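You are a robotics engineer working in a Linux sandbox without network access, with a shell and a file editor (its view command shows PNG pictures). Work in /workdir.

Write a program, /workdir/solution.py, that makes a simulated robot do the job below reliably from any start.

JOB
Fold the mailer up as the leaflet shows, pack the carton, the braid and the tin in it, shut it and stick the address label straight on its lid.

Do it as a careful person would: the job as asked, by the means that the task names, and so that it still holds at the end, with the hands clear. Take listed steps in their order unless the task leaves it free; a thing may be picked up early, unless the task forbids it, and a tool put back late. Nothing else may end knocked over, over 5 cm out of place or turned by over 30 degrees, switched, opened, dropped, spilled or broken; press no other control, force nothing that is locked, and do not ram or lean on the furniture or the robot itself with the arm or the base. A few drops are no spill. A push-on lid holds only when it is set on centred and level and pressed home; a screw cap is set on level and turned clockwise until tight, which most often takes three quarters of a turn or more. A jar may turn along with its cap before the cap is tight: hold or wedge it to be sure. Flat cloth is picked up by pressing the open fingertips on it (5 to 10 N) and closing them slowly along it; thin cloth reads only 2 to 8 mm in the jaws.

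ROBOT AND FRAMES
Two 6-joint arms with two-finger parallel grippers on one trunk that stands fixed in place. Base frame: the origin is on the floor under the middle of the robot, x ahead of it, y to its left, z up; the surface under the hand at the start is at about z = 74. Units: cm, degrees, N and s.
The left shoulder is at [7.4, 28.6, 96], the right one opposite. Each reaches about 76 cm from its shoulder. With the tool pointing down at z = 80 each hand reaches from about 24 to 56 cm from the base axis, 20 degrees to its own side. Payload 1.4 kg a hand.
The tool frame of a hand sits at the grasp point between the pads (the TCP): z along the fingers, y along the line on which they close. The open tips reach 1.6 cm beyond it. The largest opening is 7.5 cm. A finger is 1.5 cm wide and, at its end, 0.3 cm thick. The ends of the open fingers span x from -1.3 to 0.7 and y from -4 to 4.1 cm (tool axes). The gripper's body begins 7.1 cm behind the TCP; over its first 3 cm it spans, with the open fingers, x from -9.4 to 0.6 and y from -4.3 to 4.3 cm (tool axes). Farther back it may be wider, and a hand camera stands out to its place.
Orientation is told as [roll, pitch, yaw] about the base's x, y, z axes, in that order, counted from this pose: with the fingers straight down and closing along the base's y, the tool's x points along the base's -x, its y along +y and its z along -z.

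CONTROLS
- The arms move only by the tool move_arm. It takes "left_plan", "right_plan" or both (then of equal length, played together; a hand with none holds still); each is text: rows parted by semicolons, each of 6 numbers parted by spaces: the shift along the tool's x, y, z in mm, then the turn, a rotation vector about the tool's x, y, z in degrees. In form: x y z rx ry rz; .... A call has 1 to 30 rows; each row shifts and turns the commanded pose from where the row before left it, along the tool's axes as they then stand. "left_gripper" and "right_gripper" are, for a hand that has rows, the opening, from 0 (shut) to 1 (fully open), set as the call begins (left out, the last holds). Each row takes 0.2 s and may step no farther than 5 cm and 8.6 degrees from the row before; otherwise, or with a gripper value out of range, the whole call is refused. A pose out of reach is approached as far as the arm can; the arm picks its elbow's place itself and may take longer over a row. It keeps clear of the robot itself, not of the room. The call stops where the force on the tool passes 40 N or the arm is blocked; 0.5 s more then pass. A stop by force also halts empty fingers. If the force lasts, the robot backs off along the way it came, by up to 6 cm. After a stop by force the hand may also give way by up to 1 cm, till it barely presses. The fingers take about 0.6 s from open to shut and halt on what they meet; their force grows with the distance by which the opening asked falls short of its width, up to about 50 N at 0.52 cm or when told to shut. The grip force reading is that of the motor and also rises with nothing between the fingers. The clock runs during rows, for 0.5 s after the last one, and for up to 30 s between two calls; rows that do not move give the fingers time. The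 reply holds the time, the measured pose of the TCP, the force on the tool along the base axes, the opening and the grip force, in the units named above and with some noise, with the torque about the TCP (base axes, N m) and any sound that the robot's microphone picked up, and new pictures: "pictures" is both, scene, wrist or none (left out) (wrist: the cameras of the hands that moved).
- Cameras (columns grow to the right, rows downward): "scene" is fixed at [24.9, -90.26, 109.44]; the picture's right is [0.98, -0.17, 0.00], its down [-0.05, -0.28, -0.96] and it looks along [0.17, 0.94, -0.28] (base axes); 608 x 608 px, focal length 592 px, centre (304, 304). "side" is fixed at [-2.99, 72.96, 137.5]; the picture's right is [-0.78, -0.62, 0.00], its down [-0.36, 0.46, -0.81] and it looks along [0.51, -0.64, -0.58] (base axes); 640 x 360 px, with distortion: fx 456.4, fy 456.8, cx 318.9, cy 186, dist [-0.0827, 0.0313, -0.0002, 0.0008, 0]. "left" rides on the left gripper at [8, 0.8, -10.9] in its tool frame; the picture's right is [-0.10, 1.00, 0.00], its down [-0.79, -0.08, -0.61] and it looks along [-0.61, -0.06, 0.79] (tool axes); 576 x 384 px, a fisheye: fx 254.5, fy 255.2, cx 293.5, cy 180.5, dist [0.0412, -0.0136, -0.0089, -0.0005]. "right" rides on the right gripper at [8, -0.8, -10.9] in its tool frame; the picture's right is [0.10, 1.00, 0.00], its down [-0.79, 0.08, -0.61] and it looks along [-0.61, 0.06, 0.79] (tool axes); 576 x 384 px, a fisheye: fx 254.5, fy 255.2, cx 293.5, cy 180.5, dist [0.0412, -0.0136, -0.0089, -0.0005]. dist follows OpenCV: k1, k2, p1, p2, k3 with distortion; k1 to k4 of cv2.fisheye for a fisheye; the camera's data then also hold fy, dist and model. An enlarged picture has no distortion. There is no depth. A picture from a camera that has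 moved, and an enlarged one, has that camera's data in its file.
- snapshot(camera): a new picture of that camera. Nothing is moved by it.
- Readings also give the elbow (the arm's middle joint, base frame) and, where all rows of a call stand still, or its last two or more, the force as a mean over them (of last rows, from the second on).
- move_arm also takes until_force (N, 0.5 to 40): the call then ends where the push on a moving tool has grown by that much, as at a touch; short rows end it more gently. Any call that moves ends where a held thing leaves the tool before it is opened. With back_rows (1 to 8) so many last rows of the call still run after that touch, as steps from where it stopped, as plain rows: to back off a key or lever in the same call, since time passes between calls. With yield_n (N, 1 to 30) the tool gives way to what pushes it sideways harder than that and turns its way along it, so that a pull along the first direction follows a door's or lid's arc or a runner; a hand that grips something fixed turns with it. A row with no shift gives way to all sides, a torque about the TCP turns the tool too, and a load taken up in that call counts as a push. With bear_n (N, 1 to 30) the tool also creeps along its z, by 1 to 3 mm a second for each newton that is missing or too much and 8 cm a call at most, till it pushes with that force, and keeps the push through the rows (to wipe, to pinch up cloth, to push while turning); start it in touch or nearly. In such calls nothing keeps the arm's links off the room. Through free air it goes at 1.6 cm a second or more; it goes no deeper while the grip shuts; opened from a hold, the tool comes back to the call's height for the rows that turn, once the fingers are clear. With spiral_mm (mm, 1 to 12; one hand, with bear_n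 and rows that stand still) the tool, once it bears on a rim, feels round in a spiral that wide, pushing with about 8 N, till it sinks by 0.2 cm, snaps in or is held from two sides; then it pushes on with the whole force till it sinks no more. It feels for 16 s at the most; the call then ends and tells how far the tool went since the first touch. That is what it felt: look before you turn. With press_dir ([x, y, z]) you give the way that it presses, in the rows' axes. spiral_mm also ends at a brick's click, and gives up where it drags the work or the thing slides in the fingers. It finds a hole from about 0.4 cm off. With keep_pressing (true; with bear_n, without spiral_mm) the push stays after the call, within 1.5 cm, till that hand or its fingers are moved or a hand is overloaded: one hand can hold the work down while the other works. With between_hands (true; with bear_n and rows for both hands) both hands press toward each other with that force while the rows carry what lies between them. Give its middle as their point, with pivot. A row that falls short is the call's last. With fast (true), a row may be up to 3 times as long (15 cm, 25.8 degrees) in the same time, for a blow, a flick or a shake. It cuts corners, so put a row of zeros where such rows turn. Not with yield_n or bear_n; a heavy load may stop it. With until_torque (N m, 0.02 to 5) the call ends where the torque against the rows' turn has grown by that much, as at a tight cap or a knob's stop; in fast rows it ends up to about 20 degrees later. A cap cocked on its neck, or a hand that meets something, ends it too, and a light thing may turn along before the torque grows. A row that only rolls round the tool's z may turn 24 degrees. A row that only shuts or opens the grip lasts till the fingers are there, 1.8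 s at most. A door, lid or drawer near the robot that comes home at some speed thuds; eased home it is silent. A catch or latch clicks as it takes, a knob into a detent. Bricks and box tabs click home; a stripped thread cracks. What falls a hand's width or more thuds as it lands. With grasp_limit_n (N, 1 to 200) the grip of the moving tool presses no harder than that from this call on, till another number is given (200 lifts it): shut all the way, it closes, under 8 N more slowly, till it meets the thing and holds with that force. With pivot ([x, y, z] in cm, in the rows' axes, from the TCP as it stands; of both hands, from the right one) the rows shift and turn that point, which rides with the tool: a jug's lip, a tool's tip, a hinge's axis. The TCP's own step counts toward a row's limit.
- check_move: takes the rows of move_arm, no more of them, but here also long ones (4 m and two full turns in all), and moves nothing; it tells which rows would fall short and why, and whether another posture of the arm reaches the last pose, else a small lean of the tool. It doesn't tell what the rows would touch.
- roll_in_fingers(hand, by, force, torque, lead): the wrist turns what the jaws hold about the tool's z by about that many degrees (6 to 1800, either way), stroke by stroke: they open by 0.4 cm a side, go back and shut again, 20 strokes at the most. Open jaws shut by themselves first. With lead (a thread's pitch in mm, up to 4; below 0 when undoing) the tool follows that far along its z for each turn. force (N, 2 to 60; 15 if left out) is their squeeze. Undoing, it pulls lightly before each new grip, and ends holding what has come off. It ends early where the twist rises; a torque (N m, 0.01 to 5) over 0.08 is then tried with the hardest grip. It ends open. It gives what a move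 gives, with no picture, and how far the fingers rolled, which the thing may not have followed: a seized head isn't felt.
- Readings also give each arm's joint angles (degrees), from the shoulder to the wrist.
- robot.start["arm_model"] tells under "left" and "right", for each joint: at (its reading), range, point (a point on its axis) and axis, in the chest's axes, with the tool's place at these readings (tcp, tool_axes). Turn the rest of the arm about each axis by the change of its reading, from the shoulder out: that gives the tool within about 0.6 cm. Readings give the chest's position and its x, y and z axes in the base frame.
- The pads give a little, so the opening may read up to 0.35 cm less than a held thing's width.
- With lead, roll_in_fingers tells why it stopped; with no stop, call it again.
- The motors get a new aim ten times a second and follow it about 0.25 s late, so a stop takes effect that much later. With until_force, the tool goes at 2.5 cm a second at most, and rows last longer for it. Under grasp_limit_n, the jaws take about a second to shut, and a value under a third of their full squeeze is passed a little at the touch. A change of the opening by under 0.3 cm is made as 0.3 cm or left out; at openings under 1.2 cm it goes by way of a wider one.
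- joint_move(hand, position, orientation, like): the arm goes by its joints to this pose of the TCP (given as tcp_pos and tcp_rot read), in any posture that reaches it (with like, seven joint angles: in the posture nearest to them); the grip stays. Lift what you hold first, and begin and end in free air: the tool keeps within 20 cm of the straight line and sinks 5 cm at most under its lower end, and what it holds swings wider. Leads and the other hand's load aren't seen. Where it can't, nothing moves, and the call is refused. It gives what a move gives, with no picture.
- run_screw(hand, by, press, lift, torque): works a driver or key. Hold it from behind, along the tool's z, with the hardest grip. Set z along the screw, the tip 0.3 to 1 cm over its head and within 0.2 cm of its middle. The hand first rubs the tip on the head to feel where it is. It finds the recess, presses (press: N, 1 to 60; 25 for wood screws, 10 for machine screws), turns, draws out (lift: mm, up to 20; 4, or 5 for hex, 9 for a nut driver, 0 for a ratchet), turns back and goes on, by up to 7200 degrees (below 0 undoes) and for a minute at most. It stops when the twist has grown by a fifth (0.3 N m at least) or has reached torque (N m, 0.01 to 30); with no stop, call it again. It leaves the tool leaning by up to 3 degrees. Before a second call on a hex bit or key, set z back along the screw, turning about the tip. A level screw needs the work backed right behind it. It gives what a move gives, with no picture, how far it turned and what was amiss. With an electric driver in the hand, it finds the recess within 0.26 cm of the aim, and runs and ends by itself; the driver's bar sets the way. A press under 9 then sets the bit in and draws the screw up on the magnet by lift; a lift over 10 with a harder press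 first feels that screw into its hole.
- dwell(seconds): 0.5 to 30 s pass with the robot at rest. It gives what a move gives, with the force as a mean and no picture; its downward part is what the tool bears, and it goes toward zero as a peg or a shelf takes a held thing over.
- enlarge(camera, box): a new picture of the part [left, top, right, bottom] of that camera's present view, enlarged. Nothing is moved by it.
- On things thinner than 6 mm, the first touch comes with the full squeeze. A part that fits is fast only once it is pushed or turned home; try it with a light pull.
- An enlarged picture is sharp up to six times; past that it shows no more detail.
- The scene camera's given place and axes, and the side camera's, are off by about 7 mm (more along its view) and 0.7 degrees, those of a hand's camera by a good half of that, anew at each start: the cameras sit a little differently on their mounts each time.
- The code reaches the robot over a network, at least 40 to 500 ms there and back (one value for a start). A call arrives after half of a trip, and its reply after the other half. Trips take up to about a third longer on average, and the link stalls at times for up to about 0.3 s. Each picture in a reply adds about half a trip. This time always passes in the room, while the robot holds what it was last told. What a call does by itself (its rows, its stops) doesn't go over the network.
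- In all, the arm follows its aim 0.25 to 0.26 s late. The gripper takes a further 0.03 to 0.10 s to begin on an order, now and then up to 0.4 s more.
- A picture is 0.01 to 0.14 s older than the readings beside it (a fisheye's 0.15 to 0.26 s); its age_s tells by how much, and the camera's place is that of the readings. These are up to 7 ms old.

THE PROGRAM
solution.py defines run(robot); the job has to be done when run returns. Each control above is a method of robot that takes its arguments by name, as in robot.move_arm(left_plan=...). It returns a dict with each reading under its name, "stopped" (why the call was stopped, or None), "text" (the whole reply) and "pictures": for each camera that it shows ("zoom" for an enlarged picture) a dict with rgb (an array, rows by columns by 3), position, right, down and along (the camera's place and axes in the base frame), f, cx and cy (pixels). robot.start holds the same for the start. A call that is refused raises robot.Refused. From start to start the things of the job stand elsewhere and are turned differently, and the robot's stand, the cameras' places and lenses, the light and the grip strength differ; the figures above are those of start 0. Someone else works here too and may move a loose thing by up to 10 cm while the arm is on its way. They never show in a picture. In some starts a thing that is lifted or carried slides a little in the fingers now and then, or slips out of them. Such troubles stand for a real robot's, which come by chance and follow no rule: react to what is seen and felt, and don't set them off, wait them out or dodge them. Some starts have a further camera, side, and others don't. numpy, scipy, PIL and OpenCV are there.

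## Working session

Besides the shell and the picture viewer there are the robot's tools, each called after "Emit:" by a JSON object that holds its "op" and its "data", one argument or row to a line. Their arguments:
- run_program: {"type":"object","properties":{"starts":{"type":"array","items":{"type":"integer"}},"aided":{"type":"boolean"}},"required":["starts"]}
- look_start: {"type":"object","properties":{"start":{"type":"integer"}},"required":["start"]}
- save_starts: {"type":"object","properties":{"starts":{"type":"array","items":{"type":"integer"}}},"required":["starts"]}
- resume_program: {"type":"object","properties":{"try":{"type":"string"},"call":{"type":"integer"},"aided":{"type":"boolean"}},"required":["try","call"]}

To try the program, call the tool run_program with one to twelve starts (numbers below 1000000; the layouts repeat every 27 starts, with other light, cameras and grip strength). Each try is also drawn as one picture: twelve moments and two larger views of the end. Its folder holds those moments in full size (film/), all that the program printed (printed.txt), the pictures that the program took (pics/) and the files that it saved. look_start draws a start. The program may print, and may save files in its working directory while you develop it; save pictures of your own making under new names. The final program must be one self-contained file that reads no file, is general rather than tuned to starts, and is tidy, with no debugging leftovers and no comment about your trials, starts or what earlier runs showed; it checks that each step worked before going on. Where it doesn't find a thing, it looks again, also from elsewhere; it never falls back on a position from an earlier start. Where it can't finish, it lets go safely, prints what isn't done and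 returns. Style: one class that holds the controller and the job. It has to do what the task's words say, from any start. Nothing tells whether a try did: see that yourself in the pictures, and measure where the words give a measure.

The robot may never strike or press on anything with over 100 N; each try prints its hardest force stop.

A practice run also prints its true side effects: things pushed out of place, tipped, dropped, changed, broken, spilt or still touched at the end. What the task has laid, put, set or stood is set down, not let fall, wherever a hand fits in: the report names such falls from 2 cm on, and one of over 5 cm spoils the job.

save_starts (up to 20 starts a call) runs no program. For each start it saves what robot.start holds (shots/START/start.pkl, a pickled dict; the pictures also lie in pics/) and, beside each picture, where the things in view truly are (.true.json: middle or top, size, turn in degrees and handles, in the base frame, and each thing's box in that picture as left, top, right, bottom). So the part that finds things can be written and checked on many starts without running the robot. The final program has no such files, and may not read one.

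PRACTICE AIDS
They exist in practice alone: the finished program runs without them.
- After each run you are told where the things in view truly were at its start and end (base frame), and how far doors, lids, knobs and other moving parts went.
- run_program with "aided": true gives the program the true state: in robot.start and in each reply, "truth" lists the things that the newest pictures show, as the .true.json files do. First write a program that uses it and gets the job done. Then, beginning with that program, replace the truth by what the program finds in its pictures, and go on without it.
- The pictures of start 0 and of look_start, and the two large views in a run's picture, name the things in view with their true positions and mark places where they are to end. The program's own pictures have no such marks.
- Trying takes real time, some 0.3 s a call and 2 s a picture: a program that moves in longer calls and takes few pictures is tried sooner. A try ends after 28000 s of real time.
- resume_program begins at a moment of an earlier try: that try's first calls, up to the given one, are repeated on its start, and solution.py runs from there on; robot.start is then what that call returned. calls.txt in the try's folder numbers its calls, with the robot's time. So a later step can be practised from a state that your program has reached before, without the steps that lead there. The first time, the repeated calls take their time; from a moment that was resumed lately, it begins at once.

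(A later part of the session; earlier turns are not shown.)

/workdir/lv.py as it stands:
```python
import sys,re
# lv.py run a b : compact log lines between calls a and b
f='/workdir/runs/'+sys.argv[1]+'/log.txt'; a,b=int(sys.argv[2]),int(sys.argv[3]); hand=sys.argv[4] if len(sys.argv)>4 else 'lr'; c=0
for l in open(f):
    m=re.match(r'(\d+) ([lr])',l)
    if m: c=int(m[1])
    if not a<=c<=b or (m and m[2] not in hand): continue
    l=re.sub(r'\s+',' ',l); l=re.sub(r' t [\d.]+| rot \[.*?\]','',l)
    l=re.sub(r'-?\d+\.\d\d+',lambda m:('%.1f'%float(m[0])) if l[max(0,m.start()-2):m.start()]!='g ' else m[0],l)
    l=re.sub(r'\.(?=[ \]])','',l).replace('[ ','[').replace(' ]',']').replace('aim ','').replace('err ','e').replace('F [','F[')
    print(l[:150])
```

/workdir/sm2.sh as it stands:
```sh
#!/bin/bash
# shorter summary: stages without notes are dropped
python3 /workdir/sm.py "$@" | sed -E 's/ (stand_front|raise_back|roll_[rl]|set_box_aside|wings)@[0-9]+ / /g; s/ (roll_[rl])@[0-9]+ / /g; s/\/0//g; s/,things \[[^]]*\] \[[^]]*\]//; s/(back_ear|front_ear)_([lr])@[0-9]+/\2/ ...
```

Emit:
{"op": "run_program", "data": {
  "starts": [1003,1004,1005,1009,1017,1024],
  "aided": true
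}}

```text
start 1003: the program ran to its end; ended at 775 s after 389 calls; force stops 0; side effects: none; picture: runs/101_start1003/film.png
truly, at the start (base frame, cm): mailer middle [48.9, 12.2, 74.1], turned -124.0 degrees; carton middle [45.9, -29.4, 75.2], turned -97.0 degrees; mailer inside top [49.3, 11.9, 74.3], turned -124.0 degrees; braid middle [54.0, -30.8, 75.2], turned -104.0 degrees; tin middle [62.2, -32.2, 75.2], turned -92.0 degrees; address label middle [43.3, 39.3, 81.5], turned -79.0 degrees; label feeder middle [47.3, 40.0, 77.7], turned -79.0 degrees; order tray middle [54.0, -30.8, 74.6], turned -100.0 degrees; mailer left front ear middle [48.0, 26.3, 74.1], turned to -0.0 degrees (shut 90.0, open 0.0); mailer front wall middle [41.6, 17.0, 74.1], turned to 0.0 degrees (shut 90.0, open 0.0)
truly, at the end (base frame, cm): mailer middle [43.0, 2.8, 74.1], turned -86.0 degrees; carton middle [42.8, 5.7, 75.1], turned -176.0 degrees; address label middle [43.1, 0.9, 81.4], turned -86.0 degrees; mailer right wall top middle [43.7, -6.2, 81.5], turned to 89.9 degrees (shut 90.0, open 0.0); mailer right lid wing middle [43.8, -4.7, 78.6], turned to 103.1 degrees (shut 90.0, open 0.0); mailer right outer wall middle [43.7, -6.5, 77.8], turned to 89.6 degrees (shut 90.0, open 0.0); mailer right inner wall middle [43.7, -5.8, 77.9], turned to 89.5 degrees (shut 90.0, open 0.0); mailer left wall top middle [42.4, 11.8, 81.5], turned to 87.3 degrees (shut 90.0, open 0.0); mailer lid middle [43.1, 2.8, 81.2], turned to 91.5 degrees (shut 90.0, open 0.0); mailer left outer wall middle [42.3, 12.2, 77.8], turned to 89.6 degrees (shut 90.0, open 0.0); mailer left front ear middle [39.5, 11.6, 77.7], turned to 89.5 degrees (shut 90.0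, open 0.0); mailer left inner wall middle [42.4, 11.4, 77.9], turned to 92.1 degrees (shut 90.0, open 0.0); mailer left lid wing middle [42.7, 10.4, 78.6], turned to 103.2 degrees (shut 90.0, open 0.0); mailer left back ear middle [45.1, 12.0, 77.6], turned to 89.5 degrees (shut 90.0, open 0.0); mailer front wall middle [37.9, 2.4, 77.8], turned to 89.3 degrees (shut 90.0, open 0.0); mailer tuck flap middle [38.2, 2.5, 77.7], turned to 88.1 degrees (shut 90.0, open 0.0)
truly, parts that move: mailer left front ear turns from 90 (shut) to 0 (open) degrees: -0 at the start, -27.9 to 172 on the way, 89.5 at the end; mailer front wall turns from 90 (shut) to 0 (open) degrees: 0 at the start, 0 to 147.2 on the way, 89.3 at the end; mailer right front ear turns from 90 (shut) to 0 (open) degrees: -0 at the start, -27.9 to 172 on the way, 89.5 at the end; mailer right inner wall turns from 90 (shut) to 0 (open) degrees: 0 at the start, 0 to 110.5 on the way, 89.5 at the end; mailer right wall top turns from 90 (shut) to 0 (open) degrees: 0 at the start, 0 to 98.7 on the way, 89.9 at the end; mailer right outer wall turns from 90 (shut) to 0 (open) degrees: -0 at the start, -0 to 90.5 on the way, 89.6 at the end; mailer left outer wall turns from 90 (shut) to 0 (open) degrees: -0 at the start, -0 to 90.4 on the way, 89.6 at the end; mailer right back ear turns from 90 (shut) to 0 (open) degrees: 0 at the start, 0 to 172 on the way, 89.5 at the end

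start 1004: the program ran to its end; ended at 698 s after 391 calls; force stops 0; side effects: none; picture: runs/101_start1004/film.png
truly, at the start (base frame, cm): mailer middle [40.5, 5.3, 74.1], turned -93.0 degrees; carton middle [47.9, -28.7, 75.2], turned 177.0 degrees; mailer inside top [40.9, 5.3, 74.3], turned -93.0 degrees; braid middle [47.0, -36.9, 75.2], turned 170.0 degrees; tin middle [46.2, -45.1, 75.2], turned -178.0 degrees; address label middle [42.0, 38.3, 81.5], turned -115.0 degrees; mailer front wall middle [31.7, 5.7, 74.1], turned to -0.0 degrees (shut 90.0, open 0.0); mailer left front ear middle [32.4, 17.0, 74.1], turned to -0.0 degrees (shut 90.0, open 0.0); mailer left outer wall middle [41.1, 18.3, 74.1], turned to -0.0 degrees (shut 90.0, open 0.0); mailer left wall top middle [41.3, 22.3, 74.1], turned to 0.0 degrees (shut 90.0, open 0.0); mailer right front ear middle [31.3, -5.5, 74.1], turned to -0.0 degrees (shut 90.0, open 0.0); mailer back wall middle [49.3, 4.9, 74.1], turned to -0.0 degrees (shut 90.0, open 0.0); mailer left inner wall middle [41.5, 26.2, 74.1], turned to 0.0 degrees (shut 90.0, open 0.0); mailer left back ear middle [49.6, 16.2, 74.1], turned to 0.0 degrees (shut 90.0, open 0.0); mailer right outer wall middle [39.9, -7.7, 74.1], turned to -0.0 degrees (shut 90.0, open 0.0); mailer right wall top middle [39.7, -11.6, 74.1], turned to 0.0 degrees (shut 90.0, open 0.0)
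truly, at the end (base frame, cm): mailer middle [43.4, -1.8, 74.1], turned -109.0 degrees; carton middle [44.7, 0.4, 75.1], turned 159.0 degrees; mailer inside top [43.7, -2.0, 74.3], turned -109.0 degrees; braid middle [42.8, -5.2, 75.1], turned 159.0 degrees; tin middle [44.8, 0.3, 76.7], turned 172.0 degrees; address label middle [42.9, -3.4, 81.4], turned -109.0 degrees; mailer right wall top middle [40.4, -10.4, 81.5], turned to 87.1 degrees (shut 90.0, open 0.0); mailer right front ear middle [37.7, -9.4, 77.7], turned to 89.7 degrees (shut 90.0, open 0.0); mailer right lid wing middle [41.1, -9.1, 78.6], turned to 102.9 degrees (shut 90.0, open 0.0); mailer right outer wall middle [40.3, -10.7, 77.8], turned to 89.6 degrees (shut 90.0, open 0.0); mailer right inner wall middle [40.5, -10.0, 77.9], turned to 92.4 degrees (shut 90.0, open 0.0); mailer right back ear middle [43.0, -11.3, 77.6], turned to 89.5 degrees (shut 90.0, open 0.0); mailer left wall top middle [46.3, 6.7, 81.5], turned to 89.8 degrees (shut 90.0, open 0.0); mailer lid middle [43.4, -1.8, 81.2], turned to 91.5 degrees (shut 90.0, open 0.0); mailer left outer wall middle [46.4, 7.0, 77.8], turned to 89.6 degrees (shut 90.0, open 0.0); mailer left front ear middle [43.6, 7.6, 77.7], turned to 89.8 degrees (shut 90.0, open 0.0)
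truly, parts that move: mailer front wall turns from 90 (shut) to 0 (open) degrees: -0 at the start, -0 to 150 on the way, 89.3 at the end; mailer left front ear turns from 90 (shut) to 0 (open) degrees: -0 at the start, -40.2 to 172 on the way, 89.8 at the end; mailer left outer wall turns from 90 (shut) to 0 (open) degrees: -0 at the start, -0 to 90.4 on the way, 89.6 at the end; mailer left wall top turns from 90 (shut) to 0 (open) degrees: 0 at the start, 0 to 99 on the way, 89.8 at the end; mailer right front ear turns from 90 (shut) to 0 (open) degrees: -0 at the start, -40.2 to 172 on the way, 89.7 at the end; mailer back wall turns from 90 (shut) to 0 (open) degrees: -0 at the start, -0 to 91.1 on the way, 91 at the end; mailer left inner wall turns from 90 (shut) to 0 (open) degrees: 0 at the start, 0 to 107.4 on the way, 89.6 at the end; mailer left back ear turns from 90 (shut) to 0 (open) degrees: 0 at the start, 0 to 172 on the way, 89.5 at the end

start 1005: the program ran to its end; ended at 806 s after 378 calls; force stops 0; side effects: none; picture: runs/101_start1005/film.png
truly, at the start (base frame, cm): mailer middle [37.8, 10.0, 74.1], turned -97.0 degrees; carton middle [36.6, -29.6, 75.2], turned -86.0 degrees; mailer inside top [38.2, 9.9, 74.3], turned -97.0 degrees; braid middle [44.8, -29.5, 75.2], turned -93.0 degrees; tin middle [53.1, -29.4, 75.2], turned -81.0 degrees; address label middle [45.1, 37.5, 81.5], turned -62.0 degrees; mailer front wall middle [29.1, 11.1, 74.1], turned to -0.0 degrees (shut 90.0, open 0.0); mailer left front ear middle [30.6, 22.2, 74.1], turned to -0.0 degrees (shut 90.0, open 0.0); mailer right front ear middle [27.8, -0.1, 74.1], turned to -0.0 degrees (shut 90.0, open 0.0); mailer left outer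 wall middle [39.4, 22.9, 74.1], turned to -0.0 degrees (shut 90.0, open 0.0); mailer right outer wall middle [36.2, -2.9, 74.1], turned to -0.0 degrees (shut 90.0, open 0.0); mailer back wall middle [46.6, 8.9, 74.1], turned to -0.0 degrees (shut 90.0, open 0.0); mailer left wall top middle [39.9, 26.8, 74.1], turned to 0.0 degrees (shut 90.0, open 0.0); mailer right wall top middle [35.7, -6.9, 74.1], turned to 0.0 degrees (shut 90.0, open 0.0); mailer left back ear middle [47.8, 20.1, 74.1], turned to 0.0 degrees (shut 90.0, open 0.0); mailer right back ear middle [45.0, -2.3, 74.1], turned to 0.0 degrees (shut 90.0, open 0.0)
truly, at the end (base frame, cm): mailer middle [40.0, 2.4, 74.1], turned -91.0 degrees; carton middle [40.4, 5.1, 75.1], turned -1.0 degrees; mailer inside top [40.4, 2.4, 74.3], turned -91.0 degrees; braid middle [40.3, -0.7, 75.1], turned 179.0 degrees; tin middle [40.1, 5.1, 76.7], turned -93.0 degrees; address label middle [40.4, 0.7, 81.4], turned -91.0 degrees; mailer right wall top middle [39.8, -6.6, 81.4], turned to 91.4 degrees (shut 90.0, open 0.0); mailer right lid wing middle [40.0, -5.2, 78.6], turned to 103.1 degrees (shut 90.0, open 0.0); mailer right front ear middle [36.9, -6.6, 77.7], turned to 89.5 degrees (shut 90.0, open 0.0); mailer right outer wall middle [39.8, -7.0, 77.8], turned to 89.6 degrees (shut 90.0, open 0.0); mailer right inner wall middle [39.8, -6.3, 77.9], turned to 88.1 degrees (shut 90.0, open 0.0); mailer left wall top middle [40.1, 11.4, 81.5], turned to 86.9 degrees (shut 90.0, open 0.0); mailer lid middle [40.0, 2.4, 81.2], turned to 91.5 degrees (shut 90.0, open 0.0); mailer left outer wall middle [40.2, 11.7, 77.8], turned to 89.6 degrees (shut 90.0, open 0.0); mailer left front ear middle [37.2,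 11.4, 77.7], turned to 89.5 degrees (shut 90.0, open 0.0); mailer left inner wall middle [40.1, 11.0, 77.9], turned to 92.6 degrees (shut 90.0, open 0.0)
truly, parts that move: mailer front wall turns from 90 (shut) to 0 (open) degrees: -0 at the start, -0 to 147.7 on the way, 89.3 at the end; mailer left front ear turns from 90 (shut) to 0 (open) degrees: -0 at the start, -29.9 to 172 on the way, 89.5 at the end; mailer right front ear turns from 90 (shut) to 0 (open) degrees: -0 at the start, -29.9 to 172 on the way, 89.5 at the end; mailer left outer wall turns from 90 (shut) to 0 (open) degrees: -0 at the start, -0 to 90.4 on the way, 89.6 at the end; mailer right outer wall turns from 90 (shut) to 0 (open) degrees: -0 at the start, -0 to 90.5 on the way, 89.6 at the end; mailer back wall turns from 90 (shut) to 0 (open) degrees: -0 at the start, -0 to 91.1 on the way, 91 at the end; mailer left wall top turns from 90 (shut) to 0 (open) degrees: 0 at the start, 0 to 98.9 on the way, 86.9 at the end; mailer right wall top turns from 90 (shut) to 0 (open) degrees: 0 at the start, 0 to 98.1 on the way, 91.4 at the end

start 1009: the program ran to its end; ended at 722 s after 418 calls; force stops 0; side effects: none; picture: runs/101_start1009/film.png
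truly, at the start (base frame, cm): mailer middle [45.7, 12.0, 74.1], turned -77.0 degrees; carton middle [45.9, -23.8, 75.2], turned -96.0 degrees; mailer inside top [46.1, 12.1, 74.3], turned -77.0 degrees; braid middle [54.0, -25.1, 75.2], turned -103.0 degrees; tin middle [62.2, -26.5, 75.2], turned -91.0 degrees; address label middle [49.6, 46.2, 81.5], turned -121.0 degrees; mailer left front ear middle [34.7, 21.0, 74.1], turned to -0.0 degrees (shut 90.0, open 0.0); mailer front wall middle [37.2, 10.0, 74.1], turned to 0.0 degrees (shut 90.0, open 0.0); mailer left outer wall middle [42.7, 24.7, 74.1], turned to -0.0 degrees (shut 90.0, open 0.0); mailer left wall top middle [41.8, 28.5, 74.1], turned to 0.0 degrees (shut 90.0, open 0.0); mailer left inner wall middle [40.9, 32.3, 74.1], turned to 0.0 degrees (shut 90.0, open 0.0); mailer left back ear middle [51.6, 25.0, 74.1], turned to 0.0 degrees (shut 90.0, open 0.0); mailer back wall middle [54.3, 14.0, 74.1], turned to -0.0 degrees (shut 90.0, open 0.0); mailer right front ear middle [39.9, -0.9, 74.1], turned to -0.0 degrees (shut 90.0, open 0.0); mailer right outer wall middle [48.7, -0.6, 74.1], turned to -0.0 degrees (shut 90.0, open 0.0); mailer left lid wing middle [60.1, 26.6, 74.1], turned to 0.0 degrees (shut 90.0, open 0.0)
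truly, at the end (base frame, cm): mailer middle [45.0, 4.0, 74.1], turned -103.0 degrees; carton middle [46.3, 6.6, 75.1], turned 167.0 degrees; braid middle [44.9, 1.1, 75.1], turned 166.0 degrees; address label middle [45.2, 2.0, 81.4], turned -102.0 degrees; mailer right wall top middle [43.0, -4.8, 81.5], turned to 87.3 degrees (shut 90.0, open 0.0); mailer right front ear middle [40.2, -4.1, 77.7], turned to 89.8 degrees (shut 90.0, open 0.0); mailer right outer wall middle [42.9, -5.1, 77.8], turned to 89.6 degrees (shut 90.0, open 0.0); mailer right lid wing middle [43.6, -3.4, 78.6], turned to 102.8 degrees (shut 90.0, open 0.0); mailer right inner wall middle [43.1, -4.4, 77.9], turned to 92.1 degrees (shut 90.0, open 0.0); mailer right back ear middle [45.7, -5.4, 77.6], turned to 89.5 degrees (shut 90.0, open 0.0); mailer left wall top middle [47.1, 12.8, 81.5], turned to 86.8 degrees (shut 90.0, open 0.0); mailer lid middle [45.1, 4.0, 81.2], turned to 91.5 degrees (shut 90.0, open 0.0); mailer left outer wall middle [47.1, 13.1, 77.8], turned to 89.6 degrees (shut 90.0, open 0.0); mailer left front ear middle [44.2, 13.4, 77.7], turned to 89.7 degrees (shut 90.0, open 0.0); mailer front wall middle [40.0, 5.2, 77.8], turned to 89.3 degrees (shut 90.0, open 0.0); mailer tuck flap middle [40.3, 5.1, 77.7], turned to 88.1 degrees (shut 90.0, open 0.0)
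truly, parts that move: mailer left front ear turns from 90 (shut) to 0 (open) degrees: -0 at the start, -49.9 to 172 on the way, 89.7 at the end; mailer front wall turns from 90 (shut) to 0 (open) degrees: 0 at the start, 0 to 152.7 on the way, 89.3 at the end; mailer left outer wall turns from 90 (shut) to 0 (open) degrees: -0 at the start, -0 to 90.4 on the way, 89.6 at the end; mailer left wall top turns from 90 (shut) to 0 (open) degrees: 0 at the start, 0 to 99 on the way, 86.8 at the end; mailer left inner wall turns from 90 (shut) to 0 (open) degrees: 0 at the start, 0 to 110.4 on the way, 92.6 at the end; mailer left back ear turns from 90 (shut) to 0 (open) degrees: 0 at the start, 0 to 172 on the way, 90 at the end; mailer back wall turns from 90 (shut) to 0 (open) degrees: -0 at the start, -0.1 to 91.4 on the way, 91 at the end; mailer right front ear turns from 90 (shut) to 0 (open) degrees: -0 at the start, -49.9 to 172 on the way, 89.8 at the end

start 1017: the program ran to its end; ended at 859 s after 404 calls; force stops 0; side effects: none; picture: runs/101_start1017/film.png
truly, at the start (base frame, cm): mailer middle [44.4, 11.9, 74.1], turned -68.0 degrees; carton middle [37.1, -23.8, 75.2], turned -89.0 degrees; mailer inside top [44.8, 12.0, 74.3], turned -68.0 degrees; braid middle [45.3, -24.1, 75.2], turned -96.0 degrees; tin middle [53.6, -24.4, 75.2], turned -84.0 degrees; address label middle [40.7, 51.5, 81.5], turned -99.0 degrees; mailer front wall middle [36.3, 8.5, 74.1], turned to 0.0 degrees (shut 90.0, open 0.0); mailer left front ear middle [32.1, 19.0, 74.1], turned to -0.0 degrees (shut 90.0, open 0.0); mailer left outer wall middle [39.5, 23.9, 74.1], turned to -0.0 degrees (shut 90.0, open 0.0); mailer left wall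 top middle [38.0, 27.6, 74.1], turned to 0.0 degrees (shut 90.0, open 0.0); mailer right front ear middle [40.7, -1.9, 74.1], turned to -0.0 degrees (shut 90.0, open 0.0); mailer left inner wall middle [36.5, 31.2, 74.1], turned to 0.0 degrees (shut 90.0, open 0.0); mailer back wall middle [52.6, 15.2, 74.1], turned to -0.0 degrees (shut 90.0, open 0.0); mailer left back ear middle [48.1, 25.6, 74.1], turned to 0.0 degrees (shut 90.0, open 0.0); mailer right outer wall middle [49.3, -0.2, 74.1], turned to -0.0 degrees (shut 90.0, open 0.0); mailer right wall top middle [50.8, -3.9, 74.1], turned to 0.0 degrees (shut 90.0, open 0.0)
truly, at the end (base frame, cm): mailer middle [41.9, 8.2, 74.1], turned -102.0 degrees; carton middle [43.2, 10.8, 75.1], turned 168.0 degrees; mailer inside top [42.3, 8.1, 74.3], turned -102.0 degrees; braid middle [41.6, 5.2, 75.1], turned 168.0 degrees; address label middle [41.5, 6.3, 81.4], turned -102.0 degrees; mailer right wall top middle [39.9, -0.6, 81.5], turned to 90.0 degrees (shut 90.0, open 0.0); mailer right lid wing middle [40.5, 0.7, 78.6], turned to 103.0 degrees (shut 90.0, open 0.0); mailer right front ear middle [37.1, 0.0, 77.7], turned to 90.0 degrees (shut 90.0, open 0.0); mailer right outer wall middle [39.8, -1.0, 77.8], turned to 89.6 degrees (shut 90.0, open 0.0); mailer right inner wall middle [40.0, -0.3, 77.9], turned to 89.4 degrees (shut 90.0, open 0.0); mailer right back ear middle [42.7, -1.2, 77.6], turned to 89.9 degrees (shut 90.0, open 0.0); mailer left wall top middle [43.8, 17.0, 81.5], turned to 86.6 degrees (shut 90.0, open 0.0); mailer lid middle [41.9, 8.2, 81.2], turned to 91.5 degrees (shut 90.0, open 0.0); mailer left outer wall middle [43.9, 17.3, 77.8], turned to 89.7 degrees (shut 90.0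, open 0.0); mailer left front ear middle [41.0, 17.6, 77.7], turned to 89.9 degrees (shut 90.0, open 0.0); mailer left inner wall middle [43.7, 16.6, 77.9], turned to 92.8 degrees (shut 90.0, open 0.0)
truly, parts that move: mailer front wall turns from 90 (shut) to 0 (open) degrees: 0 at the start, 0 to 147.6 on the way, 89.3 at the end; mailer left front ear turns from 90 (shut) to 0 (open) degrees: -0 at the start, -29.3 to 172 on the way, 89.9 at the end; mailer left outer wall turns from 90 (shut) to 0 (open) degrees: -0 at the start, -0 to 90.4 on the way, 89.7 at the end; mailer left wall top turns from 90 (shut) to 0 (open) degrees: 0 at the start, 0 to 98.9 on the way, 86.6 at the end; mailer right front ear turns from 90 (shut) to 0 (open) degrees: -0 at the start, -29.3 to 172 on the way, 90 at the end; mailer left inner wall turns from 90 (shut) to 0 (open) degrees: 0 at the start, 0 to 110 on the way, 92.8 at the end; mailer back wall turns from 90 (shut) to 0 (open) degrees: -0 at the start, -0 to 91.1 on the way, 91 at the end; mailer left back ear turns from 90 (shut) to 0 (open) degrees: 0 at the start, 0 to 172 on the way, 89.9 at the end

start 1024: the program ran to its end; ended at 1043 s after 504 calls; force stops 0; side effects: none; picture: runs/101_start1024/film.png
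truly, at the start (base frame, cm): mailer middle [41.9, 16.8, 74.1], turned -74.0 degrees; carton middle [36.7, -24.4, 75.2], turned -113.0 degrees; mailer inside top [42.3, 17.0, 74.3], turned -74.0 degrees; braid middle [44.1, -28.0, 75.2], turned -120.0 degrees; tin middle [51.5, -31.6, 75.2], turned -108.0 degrees; address label middle [48.4, 45.2, 81.5], turned -73.0 degrees; mailer right front ear middle [36.8, 3.6, 74.1], turned to -0.0 degrees (shut 90.0, open 0.0); mailer right inner wall middle [47.7, -3.2, 74.1], turned to 0.0 degrees (shut 90.0, open 0.0); mailer left inner wall middle [36.1, 36.9, 74.1], turned to 0.0 degrees (shut 90.0, open 0.0); mailer right wall top middle [46.7, 0.5, 74.1], turned to 0.0 degrees (shut 90.0, open 0.0); order tray middle [44.1, -28.0, 74.6], turned -116.0 degrees; mailer right outer wall middle [45.5, 4.4, 74.1], turned to -0.0 degrees (shut 90.0, open 0.0); mailer left wall top middle [37.2, 33.2, 74.1], turned to 0.0 degrees (shut 90.0, open 0.0); mailer left outer wall middle [38.3, 29.3, 74.1], turned to -0.0 degrees (shut 90.0, open 0.0); mailer left front ear middle [30.5, 25.3, 74.1], turned to -0.0 degrees (shut 90.0, open 0.0); mailer front wall middle [33.5, 14.4, 74.1], turned to -0.0 degrees (shut 90.0, open 0.0)
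truly, at the end (base frame, cm): mailer middle [42.8, 6.5, 74.1], turned -82.0 degrees; carton middle [43.0, 9.4, 75.1], turned -173.0 degrees; braid middle [43.9, 3.5, 75.1], turned -172.0 degrees; tin middle [42.7, 9.3, 76.7], turned -110.0 degrees; address label middle [43.5, 4.6, 81.4], turned -82.0 degrees; mailer right wall top middle [44.1, -2.5, 81.4], turned to 91.8 degrees (shut 90.0, open 0.0); mailer right front ear middle [41.2, -2.9, 77.7], turned to 89.5 degrees (shut 90.0, open 0.0); mailer right lid wing middle [44.1, -1.0, 78.6], turned to 103.0 degrees (shut 90.0, open 0.0); mailer right outer wall middle [44.1, -2.8, 77.8], turned to 89.6 degrees (shut 90.0, open 0.0); mailer right inner wall middle [44.0, -2.1, 77.9], turned to 87.6 degrees (shut 90.0, open 0.0); mailer right back ear middle [46.8, -2.0, 77.6], turned to 89.5 degrees (shut 90.0, open 0.0); mailer left wall top middle [41.4, 15.4, 81.5], turned to 80.3 degrees (shut 90.0, open 0.0); mailer lid middle [42.8, 6.5, 81.2], turned to 91.5 degrees (shut 90.0, open 0.0); mailer left outer wall middle [41.4, 15.7, 77.8], turned to 89.7 degrees (shut 90.0, open 0.0); mailer left front ear middle [38.6, 15.0, 77.7], turned to 89.5 degrees (shut 90.0, open 0.0); mailer left inner wall middle [41.5, 15.0, 78.0], turned to 99.0 degrees (shut 90.0, open 0.0)
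truly, parts that move: mailer right front ear turns from 90 (shut) to 0 (open) degrees: -0 at the start, -47.9 to 172 on the way, 89.5 at the end; mailer right inner wall turns from 90 (shut) to 0 (open) degrees: 0 at the start, 0 to 110.5 on the way, 87.6 at the end; mailer left inner wall turns from 90 (shut) to 0 (open) degrees: 0 at the start, 0 to 109.3 on the way, 99 at the end; mailer right wall top turns from 90 (shut) to 0 (open) degrees: 0 at the start, 0 to 98.8 on the way, 91.8 at the end; mailer right outer wall turns from 90 (shut) to 0 (open) degrees: -0 at the start, -0 to 90.4 on the way, 89.6 at the end; mailer left wall top turns from 90 (shut) to 0 (open) degrees: 0 at the start, 0 to 98.5 on the way, 80.3 at the end; mailer left outer wall turns from 90 (shut) to 0 (open) degrees: -0 at the start, -0 to 90.5 on the way, 89.7 at the end; mailer left front ear turns from 90 (shut) to 0 (open) degrees: -0 at the start, -47.9 to 172 on the way, 89.5 at the end
```

```bash
cd /workdir; ./sm2.sh 6
```

```text
# 101_start1003 edge 28 square_up@11:(39 4 -90 0) r:94/92 l:90/93 stand_front@72:147,88 l:pinch 0.63,91/96 r:pinch 0.6,97/95 raise_back@123:32,64,89 lock_r@156:99,70,click change_hands@180:(38.5 -5.5 -90 0),TILT3,AGREE0.77 roll_l@189:TILT3 lock_l@199:99,70,click pack@226:box [ 39.   8. -88.],c9,c8,c7,c7(-0.1),IN(-3.1 0.1 0 0.9),b8,b9(0.1),b8(-0.1),IN(2.8 1.2 2 0.8),t9,t9(-0.1),t6(-0.1),IN(-3.5 0.8 0.9) make_room_for_lid@296:box [ 42.   2. -92.] fold_tuck@326:tuck102/108,tuck102/108 shut_lid@334:lid91/60 stick_label@351:L10,L10,plan(-0.5 0 45 -1),held(0.2 0.7 1.00),stuck(0.8 0.92) END 389 real 1472
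  off [0.  0.1 0.2] roll_l(-0.2 -0.6 0.5)
# 101_start1004 edge 23 square_up@11:(39 2.5 -90 0) r:91/91 l:86/91 stand_front@65:150,90 l:pinch 0.59,82/95 r:pinch 0.59,91/95 raise_back@116:31,65,89 lock_r@149:98,71,click change_hands@175:(38.5 -9.5 -90 0) lock_l@194:99,73,click pack@216:box [ 39.   6. -88.],c9,c4,c0,c9,c4(-0.1),c2,IN(-3.2 0.6 -0 0.9),b9,b9,b9,IN(2.8 1.1 1 0.8),t9,t9,t7,IN(-3.2 0.9 0.9) make_room_for_lid@290:box [ 42.  -2. -96.] fold_tuck@320:tuck100/108,tuck100/108 shut_lid@328:lid91/60 stick_label@344:L10,L10,plan(1.2 0 45 1),L10,L10,held(-0.2 -0.1 0.98),stuck(0.4 1.00) END 391 real 1368
  off [ 0.   0.1 -0.1]
# 101_start1005 edge 23 square_up@11:(39 4 -90 0) r:91/93 l:92/94 stand_front@66:148,88 l:pinch 0.63,88/96 r:pinch 0.59,91/96 raise_back@117:33,69,88 lock_r@150:98,71,click change_hands@171:(38.5 0 -82.5 0) lock_l@190:99,70,click pack@217:box [ 39.   6. -84.],c4,c8,c6,IN(-3.2 0.5 1 0.8),b8,b9(-0.1),b8,IN(2.8 0.6 1 0.8),t9,t9,t6,IN(-3.3 0.1 0.9) make_room_for_lid@285:box [ 39.   2. -96.] fold_tuck@315:tuck99/108,tuck99/108 shut_lid@323:lid87/60 stick_label@340:L9,L10,plan(-0.5 0 45 -1),held(-0.1 0.2 0.98),stuck(0.3 0.92) END 378 real 1507
  off [-0.   0.1 -0.3]
# 101_start1009 CAL6/1.5,edge 33 square_up@11:(39 10 -90 0) r:89/90 l:89/90 stand_front@65:153,91,AGREE0.84,AGREE0.84 l:pinch 0.61,86/94 r:pinch 0.61,85/95 raise_back@116:29,56,90 lock_r@149:70,69,42,69,click change_hands@207:(38.5 0 -90 0) lock_l@226:99,70,click pack@247:box [ 36.  12. -84.],c9,c7(-0.1),c4(-0.2),IN(-3.3 0.9 1 0.8),b7,b8(-0.4),b7(-0.2),IN(2.4 1.3 2 0.6),t8,t8(-0.2),t5(-0.3),IN(-3.6 1.2 0.8) make_room_for_lid@315:box [ 42.   4. -92.] fold_tuck@345:tuck101/107,tuck101/107 shut_lid@353:lid87/60 stick_label@370:L10,L10,plan(1.1 0 45 1),L10,L10,held(0.3 -1.3 1.00),stuck(1.7 1.00) END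 418 real 1436
  off [0.  0.2 0.2]
# 101_start1017 edge 23 square_up@11:(39 9.5 -90 0) r:86/94,AGREE0.78,86/94,AGREE0.80 l:92/94 stand_front@73:148,88 l:pinch 0.59,94/95 r:pinch 0.56,91/96 raise_back@124:33,71,89 lock_r@157:99,69,click change_hands@186:(38.5 0 -90 0),AGREE0.83 roll_l@195:TILT3 lock_l@205:99,70,click pack@232:box [ 39.  12. -92.],c4,c8,c6,c7,IN(-3.4 0.7 -1 0.9),b8,b9(-0.2),b8(-0.3),IN(2.4 0.3 2 0.7),t9,t9,t8,IN(-3.5 0.8 0.9) make_room_for_lid@302:box [ 40.5   6.  -92. ] fold_tuck@332:tuck110/108,tuck110/108 shut_lid@340:lid91/60 stick_label@357:L10,L10,plan(1.1 0 45 1),L10,L10,held(-0.1 0.6 0.98),stuck(2.2 0.95) END 404 real 1591
  off [0.  0.1 0.2] back_ear_r(-0.7 0.3 2.1) back_ear_r(-0.8 0.3 1.8)
# 101_start1024 edge 28 square_up@11:(39 11.5 -90 0) r:90/93 l:91/92 stand_front@72:(39 11.5 -90 0),V191.79,152,91,AGREE0.82 l:pinch 0.59,93/97 r:pinch 0.59,87/94 raise_back@244:31,67,88 lock_r@277:99,70,click change_hands@303:(38.5 0 -90 0),TILT3,AGREE0.80 roll_l@312:TILT4 lock_l@322:98,84,85,69,click pack@343:box [ 39.  12. -88.],c6,c8,c6,IN(-3.1 0.6 0 0.9),b8,b9(-0.1),b8,IN(2.8 0.7 2 0.8),t8,t9,t7,IN(-3.3 0.5 0.9) make_room_for_lid@411:box [ 42.   6. -88.] fold_tuck@441:tuck105/108,tuck105/108 shut_lid@449:lid87/60 stick_label@466:L10,L10,plan(-0.5 0 45 -1),held(0.0 -1.4 0.96),stuck(0.0 0.93) END 504 real 1882
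  off [ 0.   0.1 -0.1] change_hands(0.2 -0.6 -0.7) roll_l(-0.1 -0.6 0.6)
```

```bash
cd /workdir; rm -rf src_101; cp -r src src_101; python3 lv.py 101_start1024 322 345 l | cut -c1-190; grep -n "^   T" runs/101_start1024/log.txt | awk '$3>340' | sed -E 's/ (lbe|lfe|rbe|rfe|fw|bw|low|row|lid|llW|rlW)=[-0-9.]+//g' | cut -c1-150 | awk 'NR%3==1'
```

```text
323 l [-7.9 0.4 8.0] e[0.0 0.6 0.4] F[-2 -2 3] g 5.45 0.1 
324 l [-7.2 0.4 6.9] e[0.2 0.4 0.3] F[-3 -3 2] g 5.45 0.1 
325 l [-7 0.4 1.6] e[0.2 0.4 0.3] F[-4 -2 5] g 5.41 1.8 
 T 326 lbe=94.3 lfe=94.3 liw=44.7 low=90.1 lwt=98.5 rbe=89.4 rfe=89.4 riw=89.3 row=89.6 rwt=91.1 [[39.0, 1.0, 74.4], -90.0, 1] 
327 l [-8.1 0.4 1.5] e[0.1 0.3 0.2] F[2 3 3] g 2.84 2.7 
328 l [-8.8 0.4 1.5] e[0.5 0.3 0.2] F[-0 2 7] g 2.34 25.8 
 T 329 lbe=89.4 lfe=89.4 liw=83.2 low=89.2 lwt=84.4 rbe=89.4 rfe=89.4 riw=89.6 row=89.6 rwt=90.8 [[38.9, 0.9, 74.2], -89.0, 0] 
330 l [-8.8 0.4 1.5] e[0.5 0.3 0.2] F[3 4 2] g 2.24 25.3 
331 l [-8.8 -1.1 10] e[0.1 -0.0 -0.1] F[-1 1 -3] g 3.04 0.0 
332 l [-19.6 0.4 6.3] e[0.1 0.1 0.1] F[-1 0 2] g 7.49 0.1 
333 l [-7.0 0.4 6.5] e[-0.2 0.1 -0.1] F[-2 -3 3] g 7.49 0.3 
334 l [-7.3 0.4 7.0] e[-0.1 0 -0.3] F[-1 0 -3] g 5.25 0.3 
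335 l [-7.2 0.4 6.9] e[0.1 0.1 0.1] F[-3 -2 1] g 5.25 0.0 
336 l [-7 0.4 1.6] e[0.2 0.3 0.3] F[-1 -2 5] g 5.25 0.0 
 T 337 lbe=89.3 lfe=89.4 liw=59.7 low=88.2 lwt=85.1 rbe=89.4 rfe=89.4 riw=87.8 row=89.6 rwt=92.6 [[39.0, 0.8, 74.3], -89.0, 1] 
338 l [-8.1 0.4 1.5] e[0.1 0.3 0.2] F[0 0 3] g 2.87 4.8 
339 l [-8.8 0.4 1.5] e[0.2 0.2 0.3] F[-6 1 6] g 1.39 23.1 
 T 340 lbe=91.4 lfe=91.4 liw=108.7 low=90.4 lwt=68.7 rbe=89.4 rfe=89.4 riw=87.9 row=89.6 rwt=92.6 [[39.0, 0.7, 74.2], -89.0, 0] 
341 l [-8.8 0.4 1.5] e[-0.0 0.1 0.2] F[-4 -2 5] g 0.89 27.0 
342 l [-8.8 -1.1 10] e[0.2 0.1 -0.0] F[-0 1 -2] g 2.97 0.0 click 
== pack from call 343 real 1316 
== box [39 12 -88] 
344 l [-14 -3 16] e[0.2 0.1 0.1] F[-3 -4 -2] g 7.49 0.0 
345 l [-25.5 -3.0 16] e[0.1 -0.0 0.0] F[1 3 1] g 7.49 0.0 
532:   T 349 riw=86.6 rwt=92.8 [[39.0, 11.5, 74.1], -89.0, 0]
540:   T 354 liw=99.1 lwt=80.3 rwt=92.8 [[39.0, 11.5, 74.1], -89.0, 0]
550:   T 362 lwt=80.3 riw=86.6 rwt=92.8 [[39.0, 11.5, 74.1], -89.0, 0]
566:   T 374 liw=99.1 lwt=80.3 [[39.0, 11.5, 74.1], -89.0, 0]
576:   T 382 lwt=80.3 riw=86.6 rwt=92.8 [[39.0, 11.5, 74.1], -89.0, 0]
592:   T 394 liw=99.1 lwt=80.3 [[39.0, 11.4, 74.1], -88.0, 0]
602:   T 402 lwt=80.3 riw=86.6 rwt=92.8 [[39.0, 11.4, 74.1], -88.0, 0]
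616:   T 413 riw=86.6 rwt=92.8 [[39.0, 11.4, 74.1], -88.0, 0]
642:   T 433 liw=99.1 lwt=80.3 l=-0.8 riw=87.5 rwt=91.9 [[41.9, 6.4, 74.2], -88.0, 0]
661:   T 448 liw=99.0 lwt=80.3 l=60.0 tf=108.4 [[43.1, 6.7, 74.1], -81.0, 0]
691:   T 469 l=91.5 riw=87.6 rwt=91.9 tf=88.1 [[42.8, 6.5, 74.1], -82.0, 0]
708:   T 481 lwt=80.3 l=91.5 riw=87.6 rwt=91.9 tf=88.1 [[42.8, 6.5, 74.1], -82.0, 0]
```

```bash
cd /workdir; awk '/== stand_front_wall/,/== job.crease_front_ear/' runs/101_start1024/log.txt | grep -vE "^   view|== cal" | cut -c1-175 | head -60
```

```text
== stand_front_wall from call 72 real 182
73 r t 124.6 aim [18. -3. 14.] err [ 0.04 -0.02 -0.1 ] rot [-0.2 -0.4 -0.2] F [-4.  5.  0.] g 0.0 42.4  
74 r t 128.0 aim [18. -9. 14.] err [-0.06 -0.05  0.03] rot [-0.5  0.1 -0.6] F [-4.  4.  0.] g 0.0 42.6  
75 l t 130.4 aim [ 1.5 -0.   1.3] err [-0.02  0.1   0.16] rot [0.3 0.1 0.1] F [ 0. -1.  3.] g 0.0 42.6  
76 l t 131.8 aim [ 1.5  -0.   -0.15] err [ 0.09 -0.11  0.52] rot [-0.3 -0.9  0.1] F [-4. -2.  9.] g 0.0 42.1  
77 l t 133.5 aim [ 1.5  -0.    0.14] err [-0.08 -0.26 -0.03] rot [-0.6 -0.5  0.3] F [-3.  1. 23.] g 0.0 42.2  
== press l 21 up -0.16 felt 23 in 2
78 r t 135.5 aim [  2.39 -10.68   9.66] err [-0.1   0.09  0.11] rot [ 0.2 -0.3 -0. ] F [2. 0. 2.] g 4.52 0.1  
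79 r t 136.8 aim [  2.39 -10.68   1.86] err [-0.01  0.15  0.11] rot [ 0.1 -0.2 -0.3] F [ 0. -1.  3.] g 4.52 0.0  
80 r t 139.2 aim [  2.39 -10.68   0.66] err [ 0.3  -0.21 -0.22] rot [-0.6 -0.5 -0.3] F [ 5. -2. 27.] g 4.49 0.1  
81 r t 141.4 aim [  2.39 -10.23   0.66] err [0.38 0.47 0.19] rot [-0.6 -0.8 -1.4] F [  3. -20.  15.] g 4.65 7.2  
81 l t 141.4 aim [ 1.5  -0.    0.14] err [-0.13 -1.15 -0.51] rot [-1.9 -0.6  0.1] F [-6. 13. 23.] g 0.0 42.5  
82 r t 143.6 aim [ 2.39 -8.53  5.33] err [0.8  4.55 0.53] rot [10.7 -2.  -4.3] F [ 2. -1. -1.] g 4.52 0.0  
82 l t 143.6 aim [ 1.5  -0.    0.14] err [ 0.02 -1.41 -0.39] rot [-2.6 -1.   0.2] F [-6. 10. 25.] g 0.0 42.6  
83 r t 146.0 aim [  2.39 -11.24   3.11] err [-0.08  0.01  0.26] rot [-0.2 -0.  -0.1] F [-0.  1.  2.] g 4.52 0.0  
83 l t 146.0 aim [ 1.5  -0.    0.14] err [ 0.15 -0.6   0.03] rot [-1.8 -1.2  0.5] F [-3. -1. 19.] g 0.0 42.3  
84 r t 146.9 aim [  2.39 -10.68   1.86] err [-0.09  0.13  0.17] rot [ 0.5  0.2 -0.1] F [ 5. -2.  2.] g 4.52 0.0  
85 r t 149.3 aim [  2.39 -10.68   0.66] err [ 0.48 -0.25 -0.26] rot [-0.7 -0.9 -0.3] F [ 6.  0. 30.] g 4.49 0.1  
86 r t 151.4 aim [  2.39 -10.23   0.66] err [0.47 0.45 0.29] rot [-0.6 -1.3 -1.6] F [  6. -19.  26.] g 4.65 7.3  
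86 l t 151.4 aim [ 1.5  -0.    0.14] err [-0.01 -1.42 -0.43] rot [-2.8 -1.1  0.3] F [-4.  8. 23.] g 0.0 41.9  
87 r t 153.5 aim [ 2.39 -8.53  5.33] err [0.95 4.78 0.56] rot [11.5 -2.1 -4.5] F [-1.  0. -2.] g 4.52 0.1  
87 l t 153.5 aim [ 1.5  -0.    0.14] err [ 0.15 -1.9  -0.21] rot [-4.2 -1.7  0.1] F [-4.  8. 24.] g 0.0 42.0  
88 r t 156.1 aim [  2.39 -11.24   3.11] err [-0.15  0.05 -0.01] rot [-0.3 -0.1 -0.1] F [-3.  1. -1.] g 4.52 0.0  
88 l t 156.1 aim [ 1.5  -0.    0.14] err [ 0.26 -1.18  0.06] rot [-3.4 -1.5  0.3] F [-3. -3. 20.] g 0.0 42.9  
89 r t 157.0 aim [  2.39 -10.68   1.86] err [-0.27  0.18  0.06] rot [0.6 0.4 0. ] F [ 3. -2.  1.] g 4.52 0.1  
90 r t 159.3 aim [  2.39 -10.68   0.66] err [ 0.32 -0.2  -0.21] rot [-0.6 -0.6 -0.2] F [ 5. -0. 29.] g 4.49 0.0  
91 r t 161.5 aim [  2.39 -10.23   0.66] err [0.32 0.48 0.31] rot [-0.7 -0.8 -1.4] F [  4. -14.  23.] g 4.65 6.7  
91 l t 161.5 aim [ 1.5  -0.    0.14] err [ 0.12 -1.95 -0.3 ] rot [-4.3 -1.6  0.1] F [-3. 10. 24.] g 0.0 42.0  
92 r t 163.6 aim [ 2.39 -8.53  5.33] err [0.81 4.77 0.59] rot [11.5 -2.3 -4.5] F [-3.  1. -1.] g 4.52 0.0  
92 l t 163.6 aim [ 1.5  -0.    0.14] err [ 0.19 -2.11 -0.17] rot [-4.7 -1.8  0.1] F [-4.  7. 24.] g 0.0 42.5  
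93 r t 166.0 aim [  2.39 -11.24   3.11] err [-0.16  0.01  0.18] rot [ 0.1 -0.1  0. ] F [-1.  1.  2.] g 4.52 0.0  
93 l t 166.0 aim [ 1.5  -0.    0.14] err [ 0.26 -1.39  0.05] rot [-3.8 -1.7  0.3] F [-2. -2. 18.] g 0.0 42.6  
94 l t 168.0 aim [ 1.5  -0.    3.14] err [ 0.14 -0.    0.02] rot [-0.4 -1.   0.3] F [-0. -2. -1.] g 0.0 42.3  
95 l t 169.3 aim [-4.   2.5  1.3] err [0.11 0.18 0.13] rot [-0.1 -0.6  0.3] F [-0. -5.  2.] g 0.0 42.3  
96 l t 170.7 aim [-4.    2.5  -0.15] err [0.15 0.07 0.44] rot [-0.1 -0.5  0.3] F [-0. -1.  8.] g 0.0 42.5  
97 l t 172.5 aim [-4.    2.5   0.09] err [ 0.05 -0.22 -0.07] rot [-0.3 -0.7  0.3] F [-3.  2. 22.] g 0.0 42.5  
== press l 21 up -0.21 felt 22 in 2
98 r t 178.8 aim [5.39 1.56 4.94] err [ 1.42  0.25 -1.09] rot [ 0.  -3.3 -2. ] F [ 0. -1.  2.] g 4.52 0.0  
98 l t 178.8 aim [-4.    2.5   0.09] err [ 0.   -0.58 -0.18] rot [-1.  -0.7  0.3] F [-3.  7. 27.] g 0.0 42.4  
   T 100 lbe=92.4 rbe=92.9 [[38.0, 11.2, 74.1], -91.0, 0]
101 r t 203.3 aim [ 5.39 -8.59 12.73] err [-0.18  0.14 -0.03] rot [0.4 0.  0.1] F [ 0. -0. -2.] g 4.52 0.1  
101 l t 203.3 aim [-4.    2.5   0.09] err [ 0.08 -0.17 -0.04] rot [-0.4 -0.9  0.4] F [-2.  3. 23.] g 0.0 42.5  
102 l t 205.6 aim [-4.    2.5   9.09] err [ 0.06 -0.06 -0.14] rot [-0.5 -0.8  0.4] F [-0.  0. -2.] g 0.0 42.9  
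   T 103 lbe=92.4 rbe=92.9 [[38.0, 11.2, 74.2], -91.0, 0]
   T 104 lbe=92.4 rbe=92.9 [[38.0, 11.2, 74.2], -91.0, 0]
== loc 0 [ 38.13  11.09 -90.81] {'front': 6}
== agree 0.96
== loc 0 [ 38.12  11.09 -90.81] {'front': 6}
== agree 0.96
105 r t 211.3 aim [18. -3. 14.] err [-0.15  0.26 -0.01] rot [ 0.3 -0.2  0.2] F [ 2. -4. -1.] g 4.52 0.0  
106 r t 214.6 aim [18. -9. 14.] err [-0.23 -0.08 -0.1 ] rot [-0.5 -0.2 -0.7] F [-4.  3. -0.] g 4.52 0.1  
107 l t 216.6 aim [1.5 0.  1.3] err [-0.01  0.13  0.11] rot [ 0.1  0.1 -0.3] F [0. 0. 2.] g 0.0 42.4  
108 l t 218.0 aim [ 1.5   0.   -0.15] err [0.17 0.04 0.53] rot [-0.6 -1.1 -0.2] F [-4. -2. 11.] g 0.0 42.4  
109 l t 219.9 aim [1.5  0.   0.22] err [ 0.01 -0.06 -0.06] rot [-0.1 -0.6  0. ] F [-4.  1. 20.] g 0.0 42.4  
== press l 21 up -0.08 felt 20 in 2
110 r t 222.2 aim [  2.39 -10.68   9.66] err [-0.02  0.24  0.03] rot [ 0.2 -0.3  0. ] F [-3.  1.  2.] g 4.52 0.0  
111 r t 223.5 aim [  2.39 -10.68   1.86] err [-0.08  0.27 -0.02] rot [ 0.2 -0.  -0.1] F [-0. -0.  3.] g 4.52 0.0  
112 r t 225.9 aim [  2.39 -10.68   0.66] err [ 0.2  -0.16 -0.22] rot [-0.6 -0.3 -0.2] F [ 5. -1. 27.] g 4.49 0.0  
113 r t 228.1 aim [  2.39 -10.23   0.66] err [0.29 0.49 0.2 ] rot [-0.4 -0.8 -1.5] F [ -0. -16.  18.] g 4.65 6.9  
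113 l t 228.1 aim [1.5  0.   0.22] err [-0.1  -0.91 -0.5 ] rot [-1.5 -0.6  0. ] F [-6. 14. 22.] g 0.0 42.2  
```

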